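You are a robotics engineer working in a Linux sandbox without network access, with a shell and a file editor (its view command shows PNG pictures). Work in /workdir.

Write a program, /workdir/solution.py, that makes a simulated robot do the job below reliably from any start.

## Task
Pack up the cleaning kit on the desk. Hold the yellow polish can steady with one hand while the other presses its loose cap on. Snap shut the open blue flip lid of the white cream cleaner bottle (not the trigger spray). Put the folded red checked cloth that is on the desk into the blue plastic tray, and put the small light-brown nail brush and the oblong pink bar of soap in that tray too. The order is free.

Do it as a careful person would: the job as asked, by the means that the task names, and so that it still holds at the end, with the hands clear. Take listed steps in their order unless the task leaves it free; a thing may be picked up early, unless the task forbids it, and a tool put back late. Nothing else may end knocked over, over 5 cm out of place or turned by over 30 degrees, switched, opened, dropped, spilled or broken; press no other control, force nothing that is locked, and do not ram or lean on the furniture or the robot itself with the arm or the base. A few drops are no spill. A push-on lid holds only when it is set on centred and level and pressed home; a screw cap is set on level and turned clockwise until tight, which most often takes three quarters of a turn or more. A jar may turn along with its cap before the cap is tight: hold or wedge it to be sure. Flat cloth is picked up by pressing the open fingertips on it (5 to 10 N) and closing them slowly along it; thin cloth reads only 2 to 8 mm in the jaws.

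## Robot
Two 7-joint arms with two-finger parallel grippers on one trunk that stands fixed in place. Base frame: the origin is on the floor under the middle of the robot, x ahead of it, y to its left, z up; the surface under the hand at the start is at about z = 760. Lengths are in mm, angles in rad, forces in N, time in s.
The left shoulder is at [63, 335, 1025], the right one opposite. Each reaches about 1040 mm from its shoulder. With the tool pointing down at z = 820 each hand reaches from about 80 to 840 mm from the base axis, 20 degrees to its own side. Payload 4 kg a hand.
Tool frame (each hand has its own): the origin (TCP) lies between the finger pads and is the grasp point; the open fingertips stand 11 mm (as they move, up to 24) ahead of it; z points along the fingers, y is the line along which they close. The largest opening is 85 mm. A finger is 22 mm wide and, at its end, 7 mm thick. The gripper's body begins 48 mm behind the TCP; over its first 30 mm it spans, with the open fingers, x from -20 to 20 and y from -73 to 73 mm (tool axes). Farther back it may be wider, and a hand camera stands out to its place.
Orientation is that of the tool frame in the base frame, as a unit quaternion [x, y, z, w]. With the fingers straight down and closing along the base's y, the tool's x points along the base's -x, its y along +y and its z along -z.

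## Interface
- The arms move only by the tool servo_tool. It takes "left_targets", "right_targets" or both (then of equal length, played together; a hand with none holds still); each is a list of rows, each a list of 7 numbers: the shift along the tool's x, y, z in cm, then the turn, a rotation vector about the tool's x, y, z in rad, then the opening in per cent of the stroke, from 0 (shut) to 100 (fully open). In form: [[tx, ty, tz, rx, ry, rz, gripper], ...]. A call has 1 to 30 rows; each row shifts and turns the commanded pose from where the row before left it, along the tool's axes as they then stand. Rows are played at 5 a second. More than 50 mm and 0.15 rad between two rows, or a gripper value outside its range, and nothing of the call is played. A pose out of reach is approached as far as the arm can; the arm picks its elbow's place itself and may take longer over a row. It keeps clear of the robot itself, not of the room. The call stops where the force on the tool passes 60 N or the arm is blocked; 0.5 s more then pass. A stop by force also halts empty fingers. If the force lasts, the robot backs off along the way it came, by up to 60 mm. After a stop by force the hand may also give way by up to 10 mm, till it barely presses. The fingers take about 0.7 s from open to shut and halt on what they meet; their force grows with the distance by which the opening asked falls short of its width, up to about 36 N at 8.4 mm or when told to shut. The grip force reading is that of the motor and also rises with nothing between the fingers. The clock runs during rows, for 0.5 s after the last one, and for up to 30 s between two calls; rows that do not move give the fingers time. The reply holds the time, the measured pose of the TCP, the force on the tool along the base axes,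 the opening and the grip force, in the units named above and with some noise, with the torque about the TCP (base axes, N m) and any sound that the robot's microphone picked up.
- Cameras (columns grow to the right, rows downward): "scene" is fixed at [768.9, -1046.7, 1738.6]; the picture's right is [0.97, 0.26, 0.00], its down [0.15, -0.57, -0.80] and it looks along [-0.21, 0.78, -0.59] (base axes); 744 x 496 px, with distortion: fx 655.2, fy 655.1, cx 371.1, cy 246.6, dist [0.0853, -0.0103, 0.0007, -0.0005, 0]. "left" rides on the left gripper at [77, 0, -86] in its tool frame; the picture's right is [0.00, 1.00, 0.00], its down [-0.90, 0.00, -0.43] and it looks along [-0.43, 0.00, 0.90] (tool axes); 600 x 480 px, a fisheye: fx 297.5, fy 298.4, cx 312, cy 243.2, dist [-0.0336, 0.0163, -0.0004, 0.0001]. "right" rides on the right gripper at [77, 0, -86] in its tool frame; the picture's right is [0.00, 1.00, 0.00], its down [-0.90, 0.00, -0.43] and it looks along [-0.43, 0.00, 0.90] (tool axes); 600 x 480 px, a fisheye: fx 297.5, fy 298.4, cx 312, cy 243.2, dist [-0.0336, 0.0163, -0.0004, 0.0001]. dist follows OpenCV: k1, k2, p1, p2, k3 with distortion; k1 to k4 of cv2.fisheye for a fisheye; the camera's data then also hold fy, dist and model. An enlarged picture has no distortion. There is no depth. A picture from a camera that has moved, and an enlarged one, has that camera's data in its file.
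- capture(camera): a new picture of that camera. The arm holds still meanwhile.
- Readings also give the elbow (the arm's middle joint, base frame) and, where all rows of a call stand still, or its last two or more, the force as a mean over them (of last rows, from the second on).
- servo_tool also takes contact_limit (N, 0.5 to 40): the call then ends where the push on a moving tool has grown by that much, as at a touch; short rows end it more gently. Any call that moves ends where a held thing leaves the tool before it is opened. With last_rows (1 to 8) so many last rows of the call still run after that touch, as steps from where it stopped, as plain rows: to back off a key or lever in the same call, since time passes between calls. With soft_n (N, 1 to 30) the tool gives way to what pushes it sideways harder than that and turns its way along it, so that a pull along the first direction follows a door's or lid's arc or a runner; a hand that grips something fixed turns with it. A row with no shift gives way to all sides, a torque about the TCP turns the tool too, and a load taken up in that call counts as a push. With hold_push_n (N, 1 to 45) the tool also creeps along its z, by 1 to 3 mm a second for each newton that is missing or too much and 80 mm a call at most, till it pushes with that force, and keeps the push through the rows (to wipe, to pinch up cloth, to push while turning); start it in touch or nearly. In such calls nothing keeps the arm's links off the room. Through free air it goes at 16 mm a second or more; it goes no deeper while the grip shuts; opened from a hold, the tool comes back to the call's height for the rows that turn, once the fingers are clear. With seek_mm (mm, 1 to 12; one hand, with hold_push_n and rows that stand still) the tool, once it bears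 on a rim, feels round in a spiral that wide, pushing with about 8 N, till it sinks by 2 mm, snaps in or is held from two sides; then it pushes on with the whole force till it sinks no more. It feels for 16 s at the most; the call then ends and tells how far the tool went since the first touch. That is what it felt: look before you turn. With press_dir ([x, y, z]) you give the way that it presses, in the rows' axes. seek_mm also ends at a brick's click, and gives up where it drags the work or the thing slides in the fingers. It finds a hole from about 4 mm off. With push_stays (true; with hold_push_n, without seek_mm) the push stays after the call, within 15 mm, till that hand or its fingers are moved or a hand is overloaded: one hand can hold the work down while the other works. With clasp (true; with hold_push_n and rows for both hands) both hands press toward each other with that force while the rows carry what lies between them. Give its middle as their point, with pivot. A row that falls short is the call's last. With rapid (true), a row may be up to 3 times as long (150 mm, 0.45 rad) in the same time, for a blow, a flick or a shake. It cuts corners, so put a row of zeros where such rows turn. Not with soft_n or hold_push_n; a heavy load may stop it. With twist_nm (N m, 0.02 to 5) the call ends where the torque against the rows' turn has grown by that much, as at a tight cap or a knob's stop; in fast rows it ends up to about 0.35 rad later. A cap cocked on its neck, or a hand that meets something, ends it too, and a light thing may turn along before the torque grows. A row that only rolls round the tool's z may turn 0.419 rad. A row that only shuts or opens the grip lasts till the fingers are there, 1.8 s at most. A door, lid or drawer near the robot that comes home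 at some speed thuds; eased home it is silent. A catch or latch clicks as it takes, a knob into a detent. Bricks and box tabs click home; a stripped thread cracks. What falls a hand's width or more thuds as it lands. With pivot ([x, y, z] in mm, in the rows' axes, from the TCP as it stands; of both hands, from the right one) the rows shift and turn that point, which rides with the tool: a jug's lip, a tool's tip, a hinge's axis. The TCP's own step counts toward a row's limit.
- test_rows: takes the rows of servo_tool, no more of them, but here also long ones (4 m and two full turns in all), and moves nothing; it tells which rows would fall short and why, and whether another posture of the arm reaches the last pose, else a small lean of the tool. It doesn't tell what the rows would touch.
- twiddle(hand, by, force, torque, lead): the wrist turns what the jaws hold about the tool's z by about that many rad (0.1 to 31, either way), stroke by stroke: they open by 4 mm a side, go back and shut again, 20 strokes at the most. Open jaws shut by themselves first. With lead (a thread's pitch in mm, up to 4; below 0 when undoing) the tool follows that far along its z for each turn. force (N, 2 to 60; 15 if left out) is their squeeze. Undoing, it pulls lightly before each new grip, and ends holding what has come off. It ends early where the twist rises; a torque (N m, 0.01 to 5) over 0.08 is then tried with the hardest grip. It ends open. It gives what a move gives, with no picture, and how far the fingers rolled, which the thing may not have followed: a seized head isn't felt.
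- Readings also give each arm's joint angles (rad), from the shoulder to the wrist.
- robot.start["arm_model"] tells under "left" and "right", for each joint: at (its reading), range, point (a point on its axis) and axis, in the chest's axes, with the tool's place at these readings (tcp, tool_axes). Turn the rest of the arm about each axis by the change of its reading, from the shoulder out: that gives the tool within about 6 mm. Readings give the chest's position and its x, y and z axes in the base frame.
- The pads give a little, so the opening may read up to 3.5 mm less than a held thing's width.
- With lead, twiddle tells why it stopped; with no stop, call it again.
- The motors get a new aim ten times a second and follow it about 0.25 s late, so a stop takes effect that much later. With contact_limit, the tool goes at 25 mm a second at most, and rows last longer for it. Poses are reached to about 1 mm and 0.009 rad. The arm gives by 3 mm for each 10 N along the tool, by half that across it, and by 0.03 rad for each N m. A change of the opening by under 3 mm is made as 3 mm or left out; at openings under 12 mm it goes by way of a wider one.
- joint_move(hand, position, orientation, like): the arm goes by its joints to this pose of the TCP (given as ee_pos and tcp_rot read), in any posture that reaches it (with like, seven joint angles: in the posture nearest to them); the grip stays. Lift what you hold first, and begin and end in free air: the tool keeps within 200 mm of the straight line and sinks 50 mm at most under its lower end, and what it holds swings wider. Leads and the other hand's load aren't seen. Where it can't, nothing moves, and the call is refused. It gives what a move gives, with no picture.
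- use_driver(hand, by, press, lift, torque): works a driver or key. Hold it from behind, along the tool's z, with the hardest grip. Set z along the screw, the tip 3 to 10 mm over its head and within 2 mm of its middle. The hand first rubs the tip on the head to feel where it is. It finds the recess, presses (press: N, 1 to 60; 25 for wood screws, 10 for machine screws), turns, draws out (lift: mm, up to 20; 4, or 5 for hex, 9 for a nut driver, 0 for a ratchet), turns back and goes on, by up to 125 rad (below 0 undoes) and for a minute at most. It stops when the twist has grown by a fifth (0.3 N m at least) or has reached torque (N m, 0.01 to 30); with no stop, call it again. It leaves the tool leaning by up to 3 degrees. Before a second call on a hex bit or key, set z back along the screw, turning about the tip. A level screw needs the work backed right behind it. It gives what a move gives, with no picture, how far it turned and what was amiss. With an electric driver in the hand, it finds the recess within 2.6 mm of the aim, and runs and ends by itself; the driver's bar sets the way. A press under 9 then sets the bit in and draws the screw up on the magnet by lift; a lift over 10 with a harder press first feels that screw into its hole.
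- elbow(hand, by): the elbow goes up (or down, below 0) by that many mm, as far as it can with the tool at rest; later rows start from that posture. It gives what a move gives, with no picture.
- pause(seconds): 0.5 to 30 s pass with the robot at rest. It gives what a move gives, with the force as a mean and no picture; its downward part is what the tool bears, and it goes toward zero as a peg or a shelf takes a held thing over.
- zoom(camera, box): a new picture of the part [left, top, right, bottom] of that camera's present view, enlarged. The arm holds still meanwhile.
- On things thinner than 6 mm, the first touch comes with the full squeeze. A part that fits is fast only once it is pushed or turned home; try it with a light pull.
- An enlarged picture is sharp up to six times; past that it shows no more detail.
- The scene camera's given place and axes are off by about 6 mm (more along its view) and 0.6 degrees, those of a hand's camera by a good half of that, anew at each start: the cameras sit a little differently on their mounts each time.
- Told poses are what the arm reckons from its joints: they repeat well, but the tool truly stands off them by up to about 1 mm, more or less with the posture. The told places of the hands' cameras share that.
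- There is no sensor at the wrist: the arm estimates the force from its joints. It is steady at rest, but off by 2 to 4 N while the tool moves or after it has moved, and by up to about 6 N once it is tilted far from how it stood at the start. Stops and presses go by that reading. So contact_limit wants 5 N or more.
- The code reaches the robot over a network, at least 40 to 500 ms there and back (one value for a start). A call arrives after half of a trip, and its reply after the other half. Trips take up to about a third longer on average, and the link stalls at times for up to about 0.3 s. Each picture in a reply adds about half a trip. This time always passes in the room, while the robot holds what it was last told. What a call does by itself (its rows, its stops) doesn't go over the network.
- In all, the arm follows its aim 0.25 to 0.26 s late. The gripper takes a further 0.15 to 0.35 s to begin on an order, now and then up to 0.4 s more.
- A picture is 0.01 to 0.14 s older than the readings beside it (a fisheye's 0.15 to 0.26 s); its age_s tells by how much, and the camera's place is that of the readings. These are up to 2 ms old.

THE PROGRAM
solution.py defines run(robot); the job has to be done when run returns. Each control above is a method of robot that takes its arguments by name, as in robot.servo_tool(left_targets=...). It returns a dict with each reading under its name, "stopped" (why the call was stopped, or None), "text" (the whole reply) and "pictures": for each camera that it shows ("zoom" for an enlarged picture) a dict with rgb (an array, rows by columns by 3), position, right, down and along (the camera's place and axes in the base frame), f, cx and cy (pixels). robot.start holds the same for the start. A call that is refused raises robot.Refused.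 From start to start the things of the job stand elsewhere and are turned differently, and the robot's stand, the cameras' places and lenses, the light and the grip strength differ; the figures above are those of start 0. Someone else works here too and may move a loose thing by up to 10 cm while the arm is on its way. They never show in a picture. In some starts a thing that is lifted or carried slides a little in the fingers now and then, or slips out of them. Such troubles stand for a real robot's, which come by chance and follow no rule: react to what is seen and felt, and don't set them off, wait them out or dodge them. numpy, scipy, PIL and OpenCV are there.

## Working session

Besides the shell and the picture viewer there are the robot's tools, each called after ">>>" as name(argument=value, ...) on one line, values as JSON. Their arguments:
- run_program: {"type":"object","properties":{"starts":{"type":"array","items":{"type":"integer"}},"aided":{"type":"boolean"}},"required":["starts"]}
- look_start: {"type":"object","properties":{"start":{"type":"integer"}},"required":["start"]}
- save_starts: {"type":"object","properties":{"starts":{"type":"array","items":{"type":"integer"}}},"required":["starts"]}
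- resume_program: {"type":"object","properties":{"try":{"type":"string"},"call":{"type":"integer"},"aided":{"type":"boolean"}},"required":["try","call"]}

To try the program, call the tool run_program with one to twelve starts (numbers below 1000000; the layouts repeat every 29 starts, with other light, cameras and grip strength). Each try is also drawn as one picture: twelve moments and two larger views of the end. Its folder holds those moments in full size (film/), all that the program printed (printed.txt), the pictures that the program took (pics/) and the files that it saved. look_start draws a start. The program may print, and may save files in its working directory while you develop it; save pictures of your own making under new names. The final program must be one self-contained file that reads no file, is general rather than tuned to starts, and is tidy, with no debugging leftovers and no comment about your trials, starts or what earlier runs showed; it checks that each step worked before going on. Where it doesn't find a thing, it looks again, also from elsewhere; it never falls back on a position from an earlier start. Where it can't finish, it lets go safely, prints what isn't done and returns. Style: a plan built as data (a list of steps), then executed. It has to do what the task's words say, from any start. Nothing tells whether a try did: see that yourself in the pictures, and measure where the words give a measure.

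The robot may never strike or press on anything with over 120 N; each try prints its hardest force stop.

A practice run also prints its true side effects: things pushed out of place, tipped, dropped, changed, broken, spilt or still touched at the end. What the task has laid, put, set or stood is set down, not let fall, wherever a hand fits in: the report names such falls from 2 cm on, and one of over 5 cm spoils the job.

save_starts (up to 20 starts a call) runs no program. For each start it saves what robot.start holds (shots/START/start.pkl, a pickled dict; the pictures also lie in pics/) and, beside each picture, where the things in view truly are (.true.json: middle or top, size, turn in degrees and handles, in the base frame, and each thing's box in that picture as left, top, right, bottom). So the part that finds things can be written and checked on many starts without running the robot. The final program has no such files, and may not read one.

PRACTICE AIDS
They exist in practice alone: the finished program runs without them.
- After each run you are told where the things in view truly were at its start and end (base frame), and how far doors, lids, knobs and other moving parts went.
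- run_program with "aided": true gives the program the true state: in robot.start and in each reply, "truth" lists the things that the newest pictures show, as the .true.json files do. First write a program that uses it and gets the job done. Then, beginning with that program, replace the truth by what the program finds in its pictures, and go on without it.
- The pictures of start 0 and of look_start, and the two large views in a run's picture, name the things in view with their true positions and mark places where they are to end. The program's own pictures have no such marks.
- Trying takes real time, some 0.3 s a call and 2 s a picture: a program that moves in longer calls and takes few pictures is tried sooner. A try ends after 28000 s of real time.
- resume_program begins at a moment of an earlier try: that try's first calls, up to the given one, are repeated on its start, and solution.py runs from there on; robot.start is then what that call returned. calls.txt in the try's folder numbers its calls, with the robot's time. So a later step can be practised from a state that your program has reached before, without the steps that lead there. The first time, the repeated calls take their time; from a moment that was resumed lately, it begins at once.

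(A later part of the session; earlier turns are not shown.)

View /workdir/view/a.png

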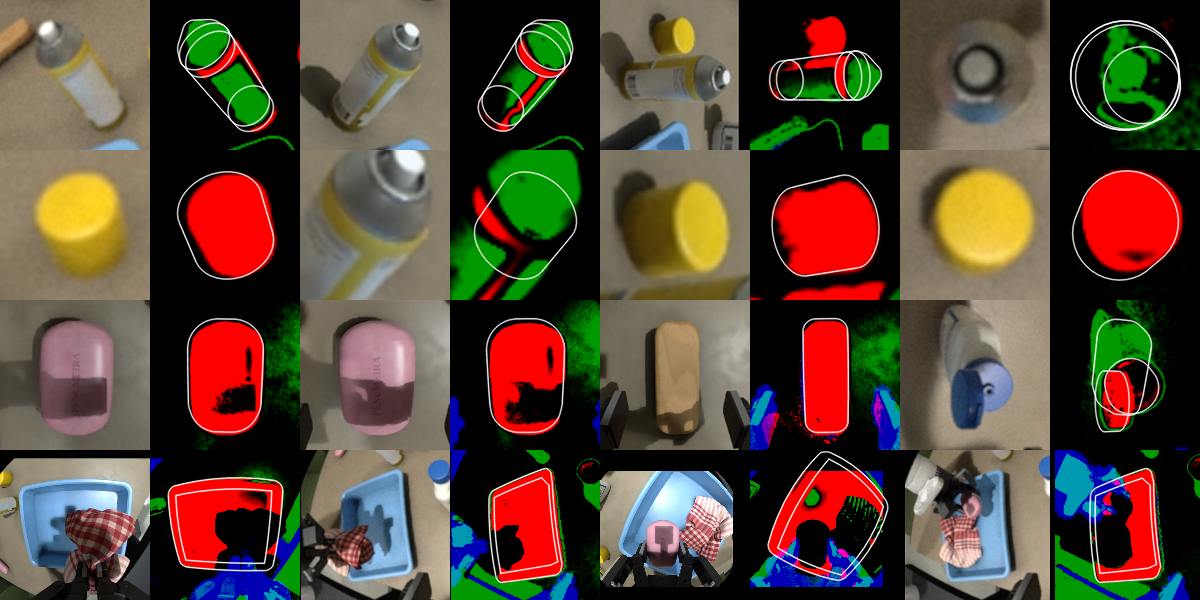

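```bash
cd /workdir && wc -l dev/p*.py && cat dev/build.sh && cat dev/p1_base.py dev/p2_vision.py
```

```text
  210 dev/p1_base.py
  293 dev/p2_vision.py
  153 dev/p3_arm.py
   46 dev/p4_clutter.py
  187 dev/p5_desk.py
  451 dev/p6_skills.py
    9 dev/pt2.py
   57 dev/ptest.py
 1406 total
#!/bin/bash
cd /workdir
cat dev/p1_base.py dev/p2_vision.py dev/p4_clutter.py dev/p3_arm.py dev/p5_desk.py dev/p6_skills.py > dev/final.py
if [ "$1" = "final" ]; then cp dev/final.py solution.py; else cat dev/final.py dev/debug.py $1 > solution.py; fi
python3 -c "import ast;ast.parse(open('solution.py').read())" && wc -l dev/final.py
"""Pack up the cleaning kit: shut the flip lid, fill the tray and cap the polish can.

Things are found by laying their outlines over colour maps of the pictures.  Hand poses are
picked from many candidates by reach and by clearance, and every step is checked by touch,
sound or sight before the next begins.  Lengths are in mm, angles in rad, forces in N.
"""
import itertools
import math
from dataclasses import dataclass, field, replace

import cv2
import numpy as np
from scipy import ndimage
from scipy.spatial.distance import cdist
from scipy.spatial.transform import Rotation

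DESK = 760.0
UP = np.array([0.0, 0.0, 1.0])
rad = np.radians


class Trouble(Exception):
    """A step did not go as it should; it is begun again from a fresh look."""


# --------------------------------------------------------------------------- geometry

def unit(v):
    return v / np.linalg.norm(v, axis=-1, keepdims=True)


def spin(axis, angle):
    """Rotation matrices about a coordinate axis (0, 1 or 2), one for each angle."""
    angle = np.asarray(angle, float)
    i, j = (axis + 1) % 3, (axis + 2) % 3
    m = np.zeros(angle.shape + (3, 3))
    m[..., axis, axis] = 1
    m[..., i, i] = m[..., j, j] = np.cos(angle)
    m[..., j, i], m[..., i, j] = np.sin(angle), -np.sin(angle)
    return m


def facing(heading, pitch, bank=0.0):
    """Tool axes with the camera toward heading and the fingers swung that way from straight
    down by pitch; bank tips the line along which they close."""
    return spin(2, heading) @ spin(0, bank) @ spin(1, -np.asarray(pitch)) @ np.diag([1.0, -1.0, -1.0])


def grid(*axes):
    """Every combination of the axes' values, as one flat array for each axis."""
    return [a.ravel() for a in np.meshgrid(*axes, indexing="ij")]


def wrapped(angle, period=2 * math.pi):
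    return (angle + period / 2) % period - period / 2


@dataclass
class Pose:
    """One pose of a tool, or an array of them."""
    p: np.ndarray
    R: np.ndarray

    def __getitem__(self, index):
        return Pose(self.p[index], self.R[index])

    def shifted(self, by):
        return Pose(self.p + by, self.R)

    def raised(self, mm):
        return self.shifted(mm * UP)

    def backed(self, mm):
        return self.shifted(-mm * self.R[..., 2])

    def carry(self, points):
        """Points given in the tool's axes, in the base frame."""
        return self.p[..., None, :] + points @ np.swapaxes(self.R, -1, -2)

    def attitude(self):
        """The heading and the pitch, as facing takes them."""
        return math.atan2(self.R[0, 1], -self.R[1, 1]), math.atan2(self.R[2, 0], -self.R[2, 2])

    def turn_to(self, other):
        """The rotation vector that leads to another pose, in this one's axes."""
        return Rotation.from_matrix(np.swapaxes(self.R, -1, -2) @ other.R).as_rotvec()

    def gap(self, other):
        """The distance and the angle to another pose."""
        return np.linalg.norm(other.p - self.p, axis=-1), np.linalg.norm(self.turn_to(other), axis=-1)

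    def toward(self, other, count):
        """This many poses, evenly spaced from this one to another, along a new first axis."""
        turns = np.linspace(0, self.turn_to(other), count)
        turns = Rotation.from_rotvec(turns.reshape(-1, 3)).as_matrix().reshape(turns.shape + (3,))
        return Pose(np.linspace(self.p, other.p, count), self.R @ turns)


def turned_about(point, R):
    """Poses that share one point."""
    return Pose(np.tile(point, (len(R), 1)), R)


# --------------------------------------------------------------------------- the things

SIZES = {"tray": (303, 255, 60), "cloth": (190, 190, 30), "soap": (87, 57, 30), "brush": (95, 36, 34),
         "can": (57, 57, 195), "cap": (57, 57, 52), "bottle": (46, 80, 205)}
CORNERS = {"tray": 24, "cloth": 10, "soap": 23, "brush": 10, "can": 28.5, "cap": 28.5, "bottle": 18}
TRAY_FLOOR = np.array([128.0, 104.0])   # half sizes of its flat inside
CAP_SEAT = 164.0                        # height of the seated cap's rim over the can's foot
HINGE = np.array([20.0, 0.0, 207.0])    # of the flip lid, in the bottle's axes
LID_TOP = 8.0                           # the lid's outer face stands this far off the hinge


@dataclass
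class Thing:
    kind: str
    foot: np.ndarray                    # middle of its underside
    yaw: float = 0.0                    # of its length; of the bottle, toward the hinge
    lid: float = 0.0                    # how far the bottle's lid stands open
    lean: np.ndarray = field(default_factory=lambda: np.zeros(2))
    extent: tuple = None                # the cloth's size as it lies

    @property
    def size(self):
        return self.extent or SIZES[self.kind]

    @property
    def axes(self):
        return spin(0, self.lean[0]) @ spin(1, self.lean[1]) @ spin(2, self.yaw)

    def local(self, points):
        return (points - self.foot) @ self.axes

    def placed(self, points):
        return self.foot + points @ self.axes.T


def ring(length, width, corner, z):
    """Points round a level rectangle with rounded corners."""
    a = rad(np.arange(4.5, 360, 9))
    way = np.column_stack([np.cos(a), np.sin(a)])
    xy = np.sign(way) * (np.array([length, width]) / 2 - corner) + corner * way
    return np.column_stack([xy, np.full(len(a), z)])


def body(kind, *levels):
    """Points of a convex solid: the kind's ground plan, drawn in by some mm at each height."""
    length, width, _ = SIZES[kind]
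    return np.vstack([ring(length - 2 * d, width - 2 * d, max(CORNERS[kind] - d, 1), z) for z, d in levels])


def disc(radius, low, high):
    return np.vstack([ring(2 * radius, 2 * radius, radius, z) for z in (low, high)])


SHAPES = {"tray": body("tray", (60, 0), (54, 0), (0, 22)),
          "hollow": body("tray", (60, 28), (5, 32)),
          "soap": body("soap", (0, 10), (5, 2.5), (15, 0), (25, 2.5), (30, 10)),
          "brush": body("brush", (14, 0), (30, 0), (34, 3)),
          "cap": body("cap", (0, 0), (49, 0.5), (52, 3)),
          "foot band": disc(28.5, 7, 24), "panel": disc(28.5, 24, 146), "top band": disc(28.5, 146, 161),
          "dome": body("can", (161, 0), (172, 3.5), (184, 13), (195, 21)),
          "can": body("can", (0, 0), (165, 0), (195, 20)),
          "bottle": body("bottle", (0, 0), (165, 0), (190, 12)),
          "shoulder": body("bottle", (135, 0), (160, 1), (186, 10)),
          "neck": disc(19.3, 190, 205),
          "lid": disc(19.3, -2, LID_TOP) - [20, 0, 0]}
# A part is all in its thing's colour, partly so, white or grey, or not looked at.
PLAIN, MIXED, PALE, BLANK = (1, 0, 0), (0, 1, 0), (0, 0, 1), (0, 0, 0)
PAINT = {"tray": (("tray", PLAIN), ("hollow", BLANK)),
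         "can": (("foot band", PLAIN), ("panel", MIXED), ("top band", PLAIN), ("dome", PALE))}


def coloured_parts(thing):
    """The convex parts that show the thing's colour, in the order in which they cover each other."""
    if thing.kind == "bottle":
        lid = HINGE + SHAPES["lid"] @ spin(1, thing.lid).T
        parts = [(SHAPES["shoulder"], PALE), (SHAPES["neck"], PLAIN), (lid, PLAIN)]
    else:
        parts = [(SHAPES[name], paint) for name, paint in PAINT.get(thing.kind, [(thing.kind, PLAIN)])]
    return [(thing.placed(points), paint) for points, paint in parts]


def plan_distance(local, half, corner):
    """Signed distance from a rectangle with rounded corners."""
    d = np.abs(local[..., :2]) - (np.asarray(half) - corner)
    return np.linalg.norm(np.maximum(d, 0), axis=-1) + np.minimum(d.max(axis=-1), 0) - corner


def column_distance(beside, above):
    """Signed distance from an upright column, given those from its side and from its top."""
    return np.hypot(np.maximum(beside, 0), np.maximum(above, 0)) + np.minimum(np.maximum(beside, above), 0)


def distance(thing, points):
    """Signed distance of points from a thing."""
    local = thing.local(points)
    z = local[..., 2]
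    length, width, height = thing.size
    beside = plan_distance(local, (length / 2, width / 2), CORNERS[thing.kind])
    if thing.kind == "tray":
        inside = plan_distance(local, TRAY_FLOOR, 12) - np.clip(z, 0, height) / 6
        return column_distance(np.maximum(beside, -inside), z - height)
    if thing.kind == "bottle":
        lid = column_distance(plan_distance(local - [15, 0, 0], (36, 22), 15), z - 250)
        return np.minimum(column_distance(beside, z - 195), lid)
    if thing.kind == "can":
        return np.minimum(column_distance(beside, z - 175), column_distance(beside + 13, z - height))
    return column_distance(beside, z - height)


# --------------------------------------------------------------------------- pictures

def between(x, low, high, soft):
    """1 well inside the range and 0 well outside it."""
    return np.clip(np.minimum(x - low, high - x) / soft + 0.5, 0, 1)


# Colours are log(R/G) and log(B/G), less those of the desk in the same camera.
def pink(u, v):
    return between(u, 0.09, 0.42, 0.05) * between(v - 0.35 * u, 0.105, 0.3, 0.03)


def red(u, v):
    return between(u, 0.02, 1.2, 0.04) * between(v - 0.14 * u, 0.055, 0.175, 0.03)


def wood(u, v):
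    return between(u + 0.2 * v, 0.04, 0.22, 0.03) * between(v, -0.55, -0.11, 0.06)


def yellow(u, v):
    return between(u + 0.1 * v, -0.45, 0.05, 0.04) * between(v, -9, -0.27, 0.2)


def deep_yellow(u, v):
    return between(u + 0.1 * v, -0.45, 0.07, 0.04) * between(v, -9, -0.55, 0.25)


def light_blue(u, v):
    return between(u, -1.0, -0.24, 0.08) * between(v + 0.55 * u, 0.0, 0.265, 0.04)


def dark_blue(u, v):
    return between(u, -2.5, -0.3, 0.1) * between(v + 0.4 * u, 0.335, 1.5, 0.05)


def white(u, v):
    return between(u, -0.17, -0.035, 0.03) * between(v, 0.05, 0.25, 0.04)


def desk_brown(u, v):
    return between(u, -0.045, 0.06, 0.02) * between(v, -0.12, 0.06, 0.02)


COLOURS = {"tray": light_blue, "cloth": red, "soap": pink, "brush": wood, "can": yellow,
           "cap": deep_yellow, "bottle": dark_blue}
TALL = ("can", "cap", "bottle")         # things that may hide others


class View:
    """A picture with its camera's geometry and its colour maps."""

    def __init__(self, picture, tint=None, balls=None):
        self.origin = np.array(picture["position"], float)
        self.axes = Rotation.from_matrix([picture["right"], picture["down"], picture["along"]]).as_matrix()
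        self.focal = np.array([picture["f"], picture.get("fy", picture["f"])])
        self.centre = np.array([picture["cx"], picture["cy"]]) - 0.5
        self.fisheye = picture.get("model") == "fisheye"
        self.dist = np.array(picture.get("dist", np.zeros(5)), float)
        rgb = cv2.GaussianBlur(np.asarray(picture["rgb"], np.float32), (0, 0), 0.8) + 4
        self.light = rgb.mean(axis=2)
        self.u, self.v = np.log(rgb[..., 0] / rgb[..., 1]), np.log(rgb[..., 2] / rgb[..., 1])
        self.tint = self.desk_tint() if tint is None else tint
        self.u -= self.tint[0]
        self.v -= self.tint[1]
        self.lit = np.clip((self.light - 16) / 10, 0, 1)
        self.open = self.lit * self.free_of(balls)
        self.maps = {}

    def project(self, points):
        q = (points - self.origin) @ self.axes.T
        k = self.dist
        if self.fisheye:
            r = np.hypot(q[..., :1], q[..., 1:2]) + 1e-9
            t = np.arctan2(r, q[..., 2:])
            flat = q[..., :2] / r * t * np.polyval([k[3], k[2], k[1], k[0], 1], t * t)
        else:
            flat = q[..., :2] / np.maximum(q[..., 2:], 1e-3)
            r2 = np.minimum((flat ** 2).sum(axis=-1, keepdims=True), 3)
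            flat = flat * np.polyval([k[4], k[1], k[0], 1], r2)
        return flat * self.focal + self.centre

    def rays(self, pixels):
        flat = (pixels - self.centre) / self.focal
        k = self.dist
        r = t = np.linalg.norm(flat, axis=-1, keepdims=True) + 1e-9
        for _ in range(6):
            t = r / np.polyval([k[3], k[2], k[1], k[0], 1] if self.fisheye else [k[4], k[1], k[0], 1], t * t)
        t = t if self.fisheye else np.arctan(t)
        return np.concatenate([flat / r * np.sin(t), np.cos(t)], axis=-1) @ self.axes

    def sample(self, image, points):
        """The image where a two-dimensional array of points shows; 0 beyond its edges."""
        return cv2.remap(image.astype(np.float32), self.project(points).astype(np.float32), None, cv2.INTER_LINEAR)

    def desk_tint(self):
        spots = level(DESK, (400, 900), (-600, 400), 10)
        u, v, light = (self.sample(image, spots) for image in (self.u, self.v, self.light))
        colours = np.column_stack([u.ravel(), v.ravel()])[((light > 45) & (u > 0) & (v < 0)).ravel()]
        tint = np.median(colours, axis=0)
        return colours[np.linalg.norm(colours - tint, axis=1) < 0.05].mean(axis=0)

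    def free_of(self, balls):
        """1 where the picture is not covered by the balls (x, y, z, radius) that stand for the robot."""
        height, width = self.light.shape
        if balls is None:
            return np.ones((height, width), np.float32)
        rays = self.rays(np.dstack(np.meshgrid(np.arange(1.5, width, 4), np.arange(1.5, height, 4))))
        offset = balls[:, :3] - self.origin
        far = np.linalg.norm(offset, axis=1)
        ahead = (far > balls[:, 3] + 25) & (offset @ self.axes[2] > 0)
        edge = np.sqrt(1 - ((balls[ahead, 3] + 1.5) / far[ahead]) ** 2)
        covered = (rays @ unit(offset[ahead]).T > edge).any(axis=-1)
        return cv2.resize(1 - covered.astype(np.float32), (width, height))

    def colour(self, test):
        if test not in self.maps:
            self.maps[test] = (test(self.u, self.v) * self.lit).astype(np.float32)
        return self.maps[test]


def level(z, xs, ys, step):
    """A level grid of points; its rows run along x."""
    x, y = np.meshgrid(np.arange(*xs, step), np.arange(*ys, step), indexing="ij")
    return np.dstack([x, y, np.full(x.shape, z)]).astype(float)


class Window:
    """The part of a view round a thing, redrawn without distortion, to lay the thing's outline on."""
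    PIXELS = 200

    def __init__(self, view, thing, others, slack):
        points = np.vstack([part for part, _ in coloured_parts(thing)])
        middle = points.mean(axis=0)
        self.origin, self.far = view.origin, np.linalg.norm(middle - view.origin)
        along = unit(unit(points - view.origin).mean(axis=0))
        across = unit(np.cross(view.axes[1], along))
        self.axes = np.array([across, np.cross(along, across), along])
        q = (points - view.origin) @ self.axes.T
        half = min(np.abs(q[:, :2] / np.maximum(q[:, 2:], 1)).max() + slack / self.far, 1.5)
        self.focal = self.PIXELS / 2 / half
        ticks = (np.arange(self.PIXELS) - self.PIXELS / 2) / self.focal
        spots = view.origin + np.dstack([*np.meshgrid(ticks, ticks), np.ones((self.PIXELS,) * 2)]) @ self.axes
        free = 1 - self.cover([other.placed(SHAPES[other.kind]) for other in others if other.kind in TALL])
        seen = view.sample(view.open, spots) * free
        self.shows = view.sample(view.colour(COLOURS[thing.kind]), spots) * free
        pale = view.sample(view.colour(white), spots) * seen
        lacks = seen * (1 - self.shows)
        self.hits = np.dstack([self.shows, 0.5 * self.shows + 0.1 * pale, 0.5 * pale])
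        self.misses = np.dstack([lacks, 0.3 * lacks * (1 - pale), 0.5 * (seen - pale + self.shows)])
        self.worth = self.hits - self.misses

    def paint(self, parts):
        image = np.zeros((self.PIXELS, self.PIXELS, 3), np.float32)
        for points, paint in parts:
            q = (points - self.origin) @ self.axes.T
            if q[:, 2].min() > 5:
                pixels = np.clip(q[:, :2] / q[:, 2:] * self.focal + self.PIXELS / 2, -2000, 2000)
                cv2.fillConvexPoly(image, cv2.convexHull(np.round(pixels * 16).astype(np.int32)), paint, shift=4)
        return image

    def cover(self, solids):
        return self.paint([(points, PLAIN) for points in solids])[..., 0]

    def match(self, parts):
        """Area (mm2) of the outline that shows the colour, less the area that plainly does not."""
        return float(np.vdot(self.paint(parts), self.worth)) * (self.far / self.focal) ** 2

    def tally(self, parts):
        """For each paint, the shares of its area that are as they should be, and that are not."""
        image, whole = self.paint(parts), self.cover([points for points, _ in parts])
        rim = cv2.distanceTransform((whole == 0).astype(np.uint8), cv2.DIST_L2, 3) < 12 * self.focal / self.far
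        hits, misses = ((image * maps).sum(axis=(0, 1)) for maps in (self.hits, self.misses))
        spills = np.vdot(rim - whole, self.shows) / max(whole.sum(), 1)
        return np.array([hits, misses]) / np.maximum(image.sum(axis=(0, 1)), 1) + [[0, 0, 0], [spills, 0, 0]]


# --------------------------------------------------------------------------- finding things

FREEDOMS = {"tray": "xyw", "soap": "xyw", "brush": "xyw", "can": "xy", "cap": "xy", "bottle": "xywl"}
LEVERS = {"tray": 130, "soap": 35, "brush": 35, "cap": 28, "bottle": 25}
# Circles (radius, height) on which a thing shows these colours however it is turned.
PROBES = {"tray": [(light_blue, 110, 50)], "soap": [(pink, 15, 18)], "brush": [(wood, 10, 26)],
          "cap": [(deep_yellow, 15, 30)], "bottle": [(dark_blue, 10, 200), (white, 24, 165)],
          "can": [(yellow, 28, 15), (yellow, 28, 153), (white, 12, 178)]}
AGREEMENT = {"tray": 0.55, "soap": 0.62, "brush": 0.5, "can": 0.45, "cap": 0.6, "bottle": 0.55}


def nudged(thing, freedom, mm):
    """The thing shifted (x, y, z), turned (w), tipped (a, b) or with its lid swung (l)."""
    if freedom in "xyz":
        return replace(thing, foot=thing.foot + mm * np.eye(3)["xyz".index(freedom)])
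    angle = mm / LEVERS[thing.kind]
    if freedom == "w":
        return replace(thing, yaw=thing.yaw + angle)
    if freedom == "l":
        return replace(thing, lid=float(np.clip(thing.lid + angle, 0, rad(150))))
    return replace(thing, lean=thing.lean + angle * np.eye(2)["ab".index(freedom)])


def match(thing, windows):
    parts = coloured_parts(thing)
    return sum(window.match(parts) for window in windows)


def fitted(thing, windows, freedoms, steps):
    """The pose near this one whose outline fits the windows best."""
    moves = [((f, sign),) for f in freedoms for sign in (1, -1)]
    moves += [((f, s), (g, t)) for f, g in itertools.combinations(freedoms, 2) for s in (1, -1) for t in (1, -1)]
    best = match(thing, windows)
    for step in steps:
        for _ in range(25):
            for move in moves:
                trial = thing
                for freedom, sign in move:
                    trial = nudged(trial, freedom, sign * step)
                score = match(trial, windows)
                if score > best:
                    thing, best = trial, score
                    moves.insert(0, moves.pop(moves.index(move)))
                    break
            else:
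                break
    return thing


def agreement(thing, windows):
    """How well the colours fill the outline and end there (0 to 1), and how much of it was seen."""
    hits, misses = sum(window.tally(coloured_parts(thing)) for window in windows)
    shares = hits / (hits + misses + 0.05)
    return (shares[0] * shares[2]) ** 0.5 if thing.kind in ("can", "bottle") else shares[0], hits[0] + misses[0]


def likely_places(kind, views, xs, ys, z):
    """Where on the desk the views show the kind's colours, the likeliest first."""
    spots = level(z, xs, ys, 8)
    score = 1
    for test, radius, height in PROBES[kind]:
        shows, seen = 0, 2
        for view, probe in itertools.product(views, ring(2 * radius, 2 * radius, radius, height)[::5]):
            layers = view.sample(np.dstack([view.colour(test), np.maximum(view.open, view.colour(test))]), spots + probe)
            shows, seen = shows + layers[..., 0], seen + layers[..., 1]
        score = score * ndimage.gaussian_filter(shows / seen, 1.0) ** (1 / len(PROBES[kind]))
    peaks = (score == ndimage.maximum_filter(score, 7)) & (score > max(0.08, 0.4 * score.max()))
    return spots[peaks][np.argsort(-score[peaks])[:4]]


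def first_guesses(kind, foot):
    """Groups of poses at this place; the best of each group is worth fitting."""
    if kind == "bottle":
        return [[Thing(kind, foot, rad(quarter + yaw), rad(lid)) for yaw in (-30, 0, 30) for lid in lids]
                for quarter in (0, 90, 180, 270) for lids in ((0, 20), (55, 80, 110, 140))]
    if kind in ("can", "cap"):
        return [[Thing(kind, foot)]]
    return [[Thing(kind, foot, rad(quarter + yaw)) for yaw in range(0, 90, 15)] for quarter in (0, 90)]


def find(kind, views, others=(), near=None):
    """The thing of this kind in the views, or None; with near, only round that earlier sighting."""
    xs, ys = ((250, 1080), (-620, 600)) if near is None else [(c - 150, c + 150) for c in near.foot[:2]]
    if kind == "cloth":
        return find_cloth(views, xs, ys)
    best, bar = None, AGREEMENT[kind]
    for foot in likely_places(kind, views, xs, ys, DESK):
        windows = [Window(view, Thing(kind, foot), others, 45) for view in views]
        guesses = [max(group, key=lambda t: match(t, windows)) for group in first_guesses(kind, foot)]
        rough = [fitted(guess, windows, FREEDOMS[kind], (10, 4)) for guess in guesses]
        thing = max(rough, key=lambda t: match(t, windows))
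        windows = [Window(view, thing, others, 20) for view in views]
        thing = fitted(thing, windows, FREEDOMS[kind], (2, 0.7))
        quality, seen = agreement(thing, windows)
        if quality > bar and seen > 0.2:
            best, bar = thing, quality
    return best


def find_cloth(views, xs, ys):
    """The largest patch of red and white checks."""
    step = 4
    spots = level(DESK + 12, xs, ys, step)
    shows = sum(view.sample(view.colour(red), spots) for view in views)
    seen = sum(view.sample(np.maximum(view.open, view.colour(red)), spots) for view in views)
    mask = (ndimage.gaussian_filter(shows / (seen + 0.1), 1.2) > 0.4).astype(np.uint8)
    mask = cv2.morphologyEx(mask, cv2.MORPH_CLOSE, np.ones((3, 3)))
    mask = cv2.morphologyEx(mask, cv2.MORPH_OPEN, np.ones((4, 4)))
    contours = cv2.findContours(mask, cv2.RETR_EXTERNAL, cv2.CHAIN_APPROX_NONE)[0]
    patch = max(contours, key=cv2.contourArea, default=None)
    if patch is None or cv2.contourArea(patch) * step ** 2 < 95 ** 2:
        return None
    middle, sides, angle = cv2.minAreaRect(spots[patch[:, 0, 1], patch[:, 0, 0], :2].astype(np.float32))
    return Thing("cloth", np.array([*middle, DESK]), rad(angle), extent=(*sides, SIZES["cloth"][2]))
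```

```bash
cd /workdir && cat dev/p4_clutter.py dev/p3_arm.py
```

```text
class Clutter:
    """Whatever else stands on the desk, and the wall: what is left when every line of sight that
    ends on the bare desk is carved out of the room."""
    STEP, XS, YS, HEIGHT = 10, (200, 1250), (-800, 700), 300

    def __init__(self, views, things):
        bare, strange = [], []
        for view in views:
            known = np.zeros(view.light.shape, np.uint8)
            for thing in things:
                length, width, height = thing.size
                hull = [ring(length + 16, width + 16, CORNERS[thing.kind], z) for z in (0, height + 10)]
                cv2.fillConvexPoly(known, cv2.convexHull(view.project(thing.placed(np.vstack(hull))).astype(np.int32)), 1)
            bare.append(view.colour(desk_brown) * view.open)
            strange.append((view.open - bare[-1]) * (1 - known))

        def shown(maps, height):
            spots = level(DESK + height, self.XS, self.YS, self.STEP)
            return np.array([view.sample(image, spots) > 0.6 for view, image in zip(views, maps)])

        top = ndimage.binary_opening(shown(bare, 0).sum(axis=0) >= 2, iterations=2)
        labels = ndimage.label(top)[0]
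        top = labels == np.argmax(np.bincount(labels[top]))
        desk = np.zeros(top.shape, np.uint8)
        cv2.fillConvexPoly(desk, cv2.convexHull(np.argwhere(top)[:, ::-1].astype(np.int32)), 1)
        self.inland = ndimage.distance_transform_edt(desk, self.STEP)
        standing = ndimage.binary_opening((self.inland > 20) & (shown(strange, 8).sum(axis=0) >= 2), np.ones((2, 2)))
        solid = np.zeros(top.shape + (45,), bool)
        for layer in range(self.HEIGHT // self.STEP):
            standing &= ~shown(bare, self.STEP * layer + 8).any(axis=0)
            solid[..., layer] = standing
        solid[np.flatnonzero(desk.any(axis=1))[-1] + 1:] = True
        self.field = ndimage.distance_transform_edt(~solid, self.STEP) - self.STEP / 2

    def look_up(self, table, points):
        cells = (points - [self.XS[0], self.YS[0], DESK + self.STEP / 2]) / self.STEP
        return ndimage.map_coordinates(table, np.moveaxis(cells, -1, 0)[:table.ndim], order=1, mode="nearest")

    def distance(self, points):
        return self.look_up(self.field, points)

    def edge_distance(self, point):
        """How far a point lies in from the desk's edges."""
        return self.look_up(self.inland, point[None])[0]


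# --------------------------------------------------------------------------- the arms

SIDES = {"left": 1, "right": -1}
UPPER_ARM, FOREARM, HAND, STROKE = 420.8, 314.3, 309.5, 85.0
DOWN, LEVEL = 1, -1                     # the ways the wrist bends: to work from above, or from the side


def shoulder(side):
    return np.array([61.0, SIDES[side] * 332.0, 1025.0])


def bearing(side, point):
    """The heading from the shoulder to a point."""
    way = point - shoulder(side)
    return np.arctan2(way[..., 1], way[..., 0])


def fingertip(opening):
    """How far the fingertips stand ahead of the TCP."""
    return 24 - 13 * (opening / STROKE) ** 2.6


def hand_balls(opening):
    """Balls (x, y, z, radius) that fill the gripper, its camera and the wrist, in the tool's axes."""
    tip, half = fingertip(opening), opening / 2
    finger = [(x, half + 4, tip - z, 5) for x in (-6, 6) for z in (5, 17, 30)]
    finger += [(0, half + 10, tip - 41, 14), (0, 21 + 0.8 * half, tip - 60, 18), (0, 46 + 0.12 * opening, -80, 19),
               (0, 22, -69, 22), (0, 30, -98, 26)]
    paired = np.array(finger + [(57, 24, -154, 29)], float)
    single = [(82, 0, -98, 21), (52, 0, -104, 19), (-33, 0, -102, 27), (0, 0, -125, 42)]
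    single += [(0, 0, -z, 50) for z in np.linspace(165, HAND, 5)]
    return np.vstack([paired, paired * [1, -1, 1, 1], single])


def posture(side, pose):
    """For tool poses: the elbow's place and the joint angles when the elbow stands up, and the wrist's
    distance from the shoulder."""
    way = pose.backed(HAND).p - shoulder(side)
    far = np.linalg.norm(way, axis=-1)
    span = np.clip(far, 200, UPPER_ARM + FOREARM - 0.01)
    heading = np.arctan2(way[..., 1], way[..., 0])
    lean = np.arccos(way[..., 2] / far) - np.arccos((UPPER_ARM ** 2 + span ** 2 - FOREARM ** 2) / (2 * UPPER_ARM * span))
    bend = np.arccos((span ** 2 - UPPER_ARM ** 2 - FOREARM ** 2) / (2 * UPPER_ARM * FOREARM))
    elbow = shoulder(side) + UPPER_ARM * (spin(2, heading) @ spin(1, lean))[..., 2]
    m = np.swapaxes(spin(2, heading) @ spin(1, lean + bend), -1, -2) @ pose.R @ spin(2, math.pi)
    way = np.where(m[..., 0, 2] < 0, -1, 1)
    twist, flex = np.arctan2(way * m[..., 1, 2], way * m[..., 0, 2]), way * np.arccos(np.clip(m[..., 2, 2], -1, 1))
    roll = np.arctan2(way * m[..., 2, 1], -way * m[..., 2, 0])
    sign = SIDES[side]
    return elbow, np.stack([-sign * heading, lean, 0 * lean, bend, sign * twist, flex, sign * roll], axis=-1), far


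def in_reach(joints, far, margin):
    return (far > 262 + 3 * margin) & (far < 731 - margin) & (np.abs(joints[..., 5:]) < [1.98, 2.85]).all(axis=-1)


def strain(side, pose, wrist):
    """How awkward poses are with the wrist bent this way; endless where they are out of reach."""
    _, joints, far = posture(side, pose)
    twist, flex, roll = np.moveaxis(joints[..., 4:], -1, 0)
    cost = np.maximum(far - 690, 0) / 30 + (twist / 1.5) ** 2 + (roll / 2.2) ** 2 + 5 * np.maximum(0.4 - wrist * flex, 0)
    return np.where(in_reach(joints, far, 7) & (wrist * flex > 0.18) & (np.abs(twist) < 1.4), cost, np.inf)


def arm_balls(side, pose, opening, load=None, elbow=None):
    """Balls that fill the whole arm and its load at these poses, in the base frame."""
    balls = hand_balls(opening) if load is None else np.vstack([hand_balls(opening), load])
    elbow = (posture(side, pose)[0] if elbow is None else elbow)[..., None, :]
    wrist = pose.backed(HAND).p[..., None, :]
    shares = np.linspace(0, 0.84, 6)[:, None]
    links = [elbow + shares * (end - elbow) for end in (wrist, shoulder(side))]
    centres = np.concatenate([pose.carry(balls[:, :3]), *links], axis=-2)
    radii = np.concatenate([balls[:, 3], np.full(2 * len(shares), 58.0)])
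    return np.concatenate([centres, np.broadcast_to(radii[:, None], centres.shape[:-1] + (1,))], axis=-1)


class Arm:
    """One arm: its latest readings and its plain moves."""

    def __init__(self, robot, side):
        self.robot, self.side = robot, side
        self.asked = STROKE             # the opening it was last told
        self.held = None                # the kind of thing in its jaws
        self.load = None                # balls round that thing while it is carried, in the tool's axes
        self.tint = None                # of the desk in its camera
        self.sounds = ""
        self.read(robot.start)

    def read(self, reply):
        position, turn, self.width, force, elbow, joints = (
            reply[f"{self.side}_{name}"] for name in ("ee_pos", "tcp_rot", "width", "force", "elbow", "joint angles"))
        self.pose = Pose(np.array(position, float), Rotation.from_quat(turn).as_matrix())
        self.force, self.elbow, self.joints = np.array(force), np.array(elbow), np.array(joints)
        self.sounds += str(reply.get("heard") or "")

    def balls(self, loaded=True):
        return arm_balls(self.side, self.pose, min(self.width, STROKE), self.load if loaded else None, self.elbow)

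    def play(self, rows, **options):
        """Play rows; returns why they were stopped, if they were."""
        for first in range(0, len(rows), 30):
            reply = self.robot.servo_tool(**{self.side + "_targets": rows[first:first + 30]}, **options)
            self.read(reply)
            if reply["stopped"]:
                return reply["stopped"]
        return None

    def row(self, shift=(0, 0, 0), turn=(0, 0, 0)):
        return [*(float(mm) / 10 for mm in shift), *map(float, turn), float(np.clip(100 * self.asked / STROKE, 0, 100))]

    def follow(self, poses, step, **options):
        """Go straight from pose to pose, by this many mm a row; returns why it was stopped, if it was."""
        rows, last = [], self.pose
        for pose in poses:
            far, angle = last.gap(pose)
            if far < 0.1 and angle < 0.001:
                continue
            count = math.ceil(max(far / step, angle / min(0.12, step / 150)))
            way, turn = last.toward(pose, count + 1), last.turn_to(pose) / count
            rows += [self.row((way.p[i + 1] - way.p[i]) @ way.R[i], turn) for i in range(count)]
            last = pose
        return self.play(rows, **options)

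    def move(self, *poses, step=35, **options):
        """Go through free air."""
        stopped = self.follow(poses, step, **options)
        if not stopped and self.pose.gap(poses[-1])[0] > 4:
            stopped = self.follow(poses[-1:], 10, **options)
        if stopped:
            raise Trouble(f"the {self.side} hand was stopped: {stopped}")
        far, angle = self.pose.gap(poses[-1])
        if far > 8 or angle > 0.08:
            raise Trouble(f"the {self.side} hand fell short by {far:.0f} mm")

    def creep(self, pose):
        """Go slowly to a pose close to things, ready to stop at a touch."""
        self.move(pose, step=5, contact_limit=14)

    def sink(self, depth, force, step=2.0):
        """Go down until the push has grown by this force; tells whether it did."""
        return bool(self.follow([self.pose.raised(-depth)], step, contact_limit=force))

    def grip(self, opening):
        self.asked = min(opening, STROKE)
        self.play([self.row()] * 2)

    def swing(self, pose):
        """Go by the joints into the elbow-up posture at a pose."""
        self.read(self.robot.joint_move(hand=self.side, position=pose.p.tolist(),
                                        orientation=Rotation.from_matrix(pose.R).as_quat().tolist(),
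                                        like=posture(self.side, pose)[1].tolist()))
```

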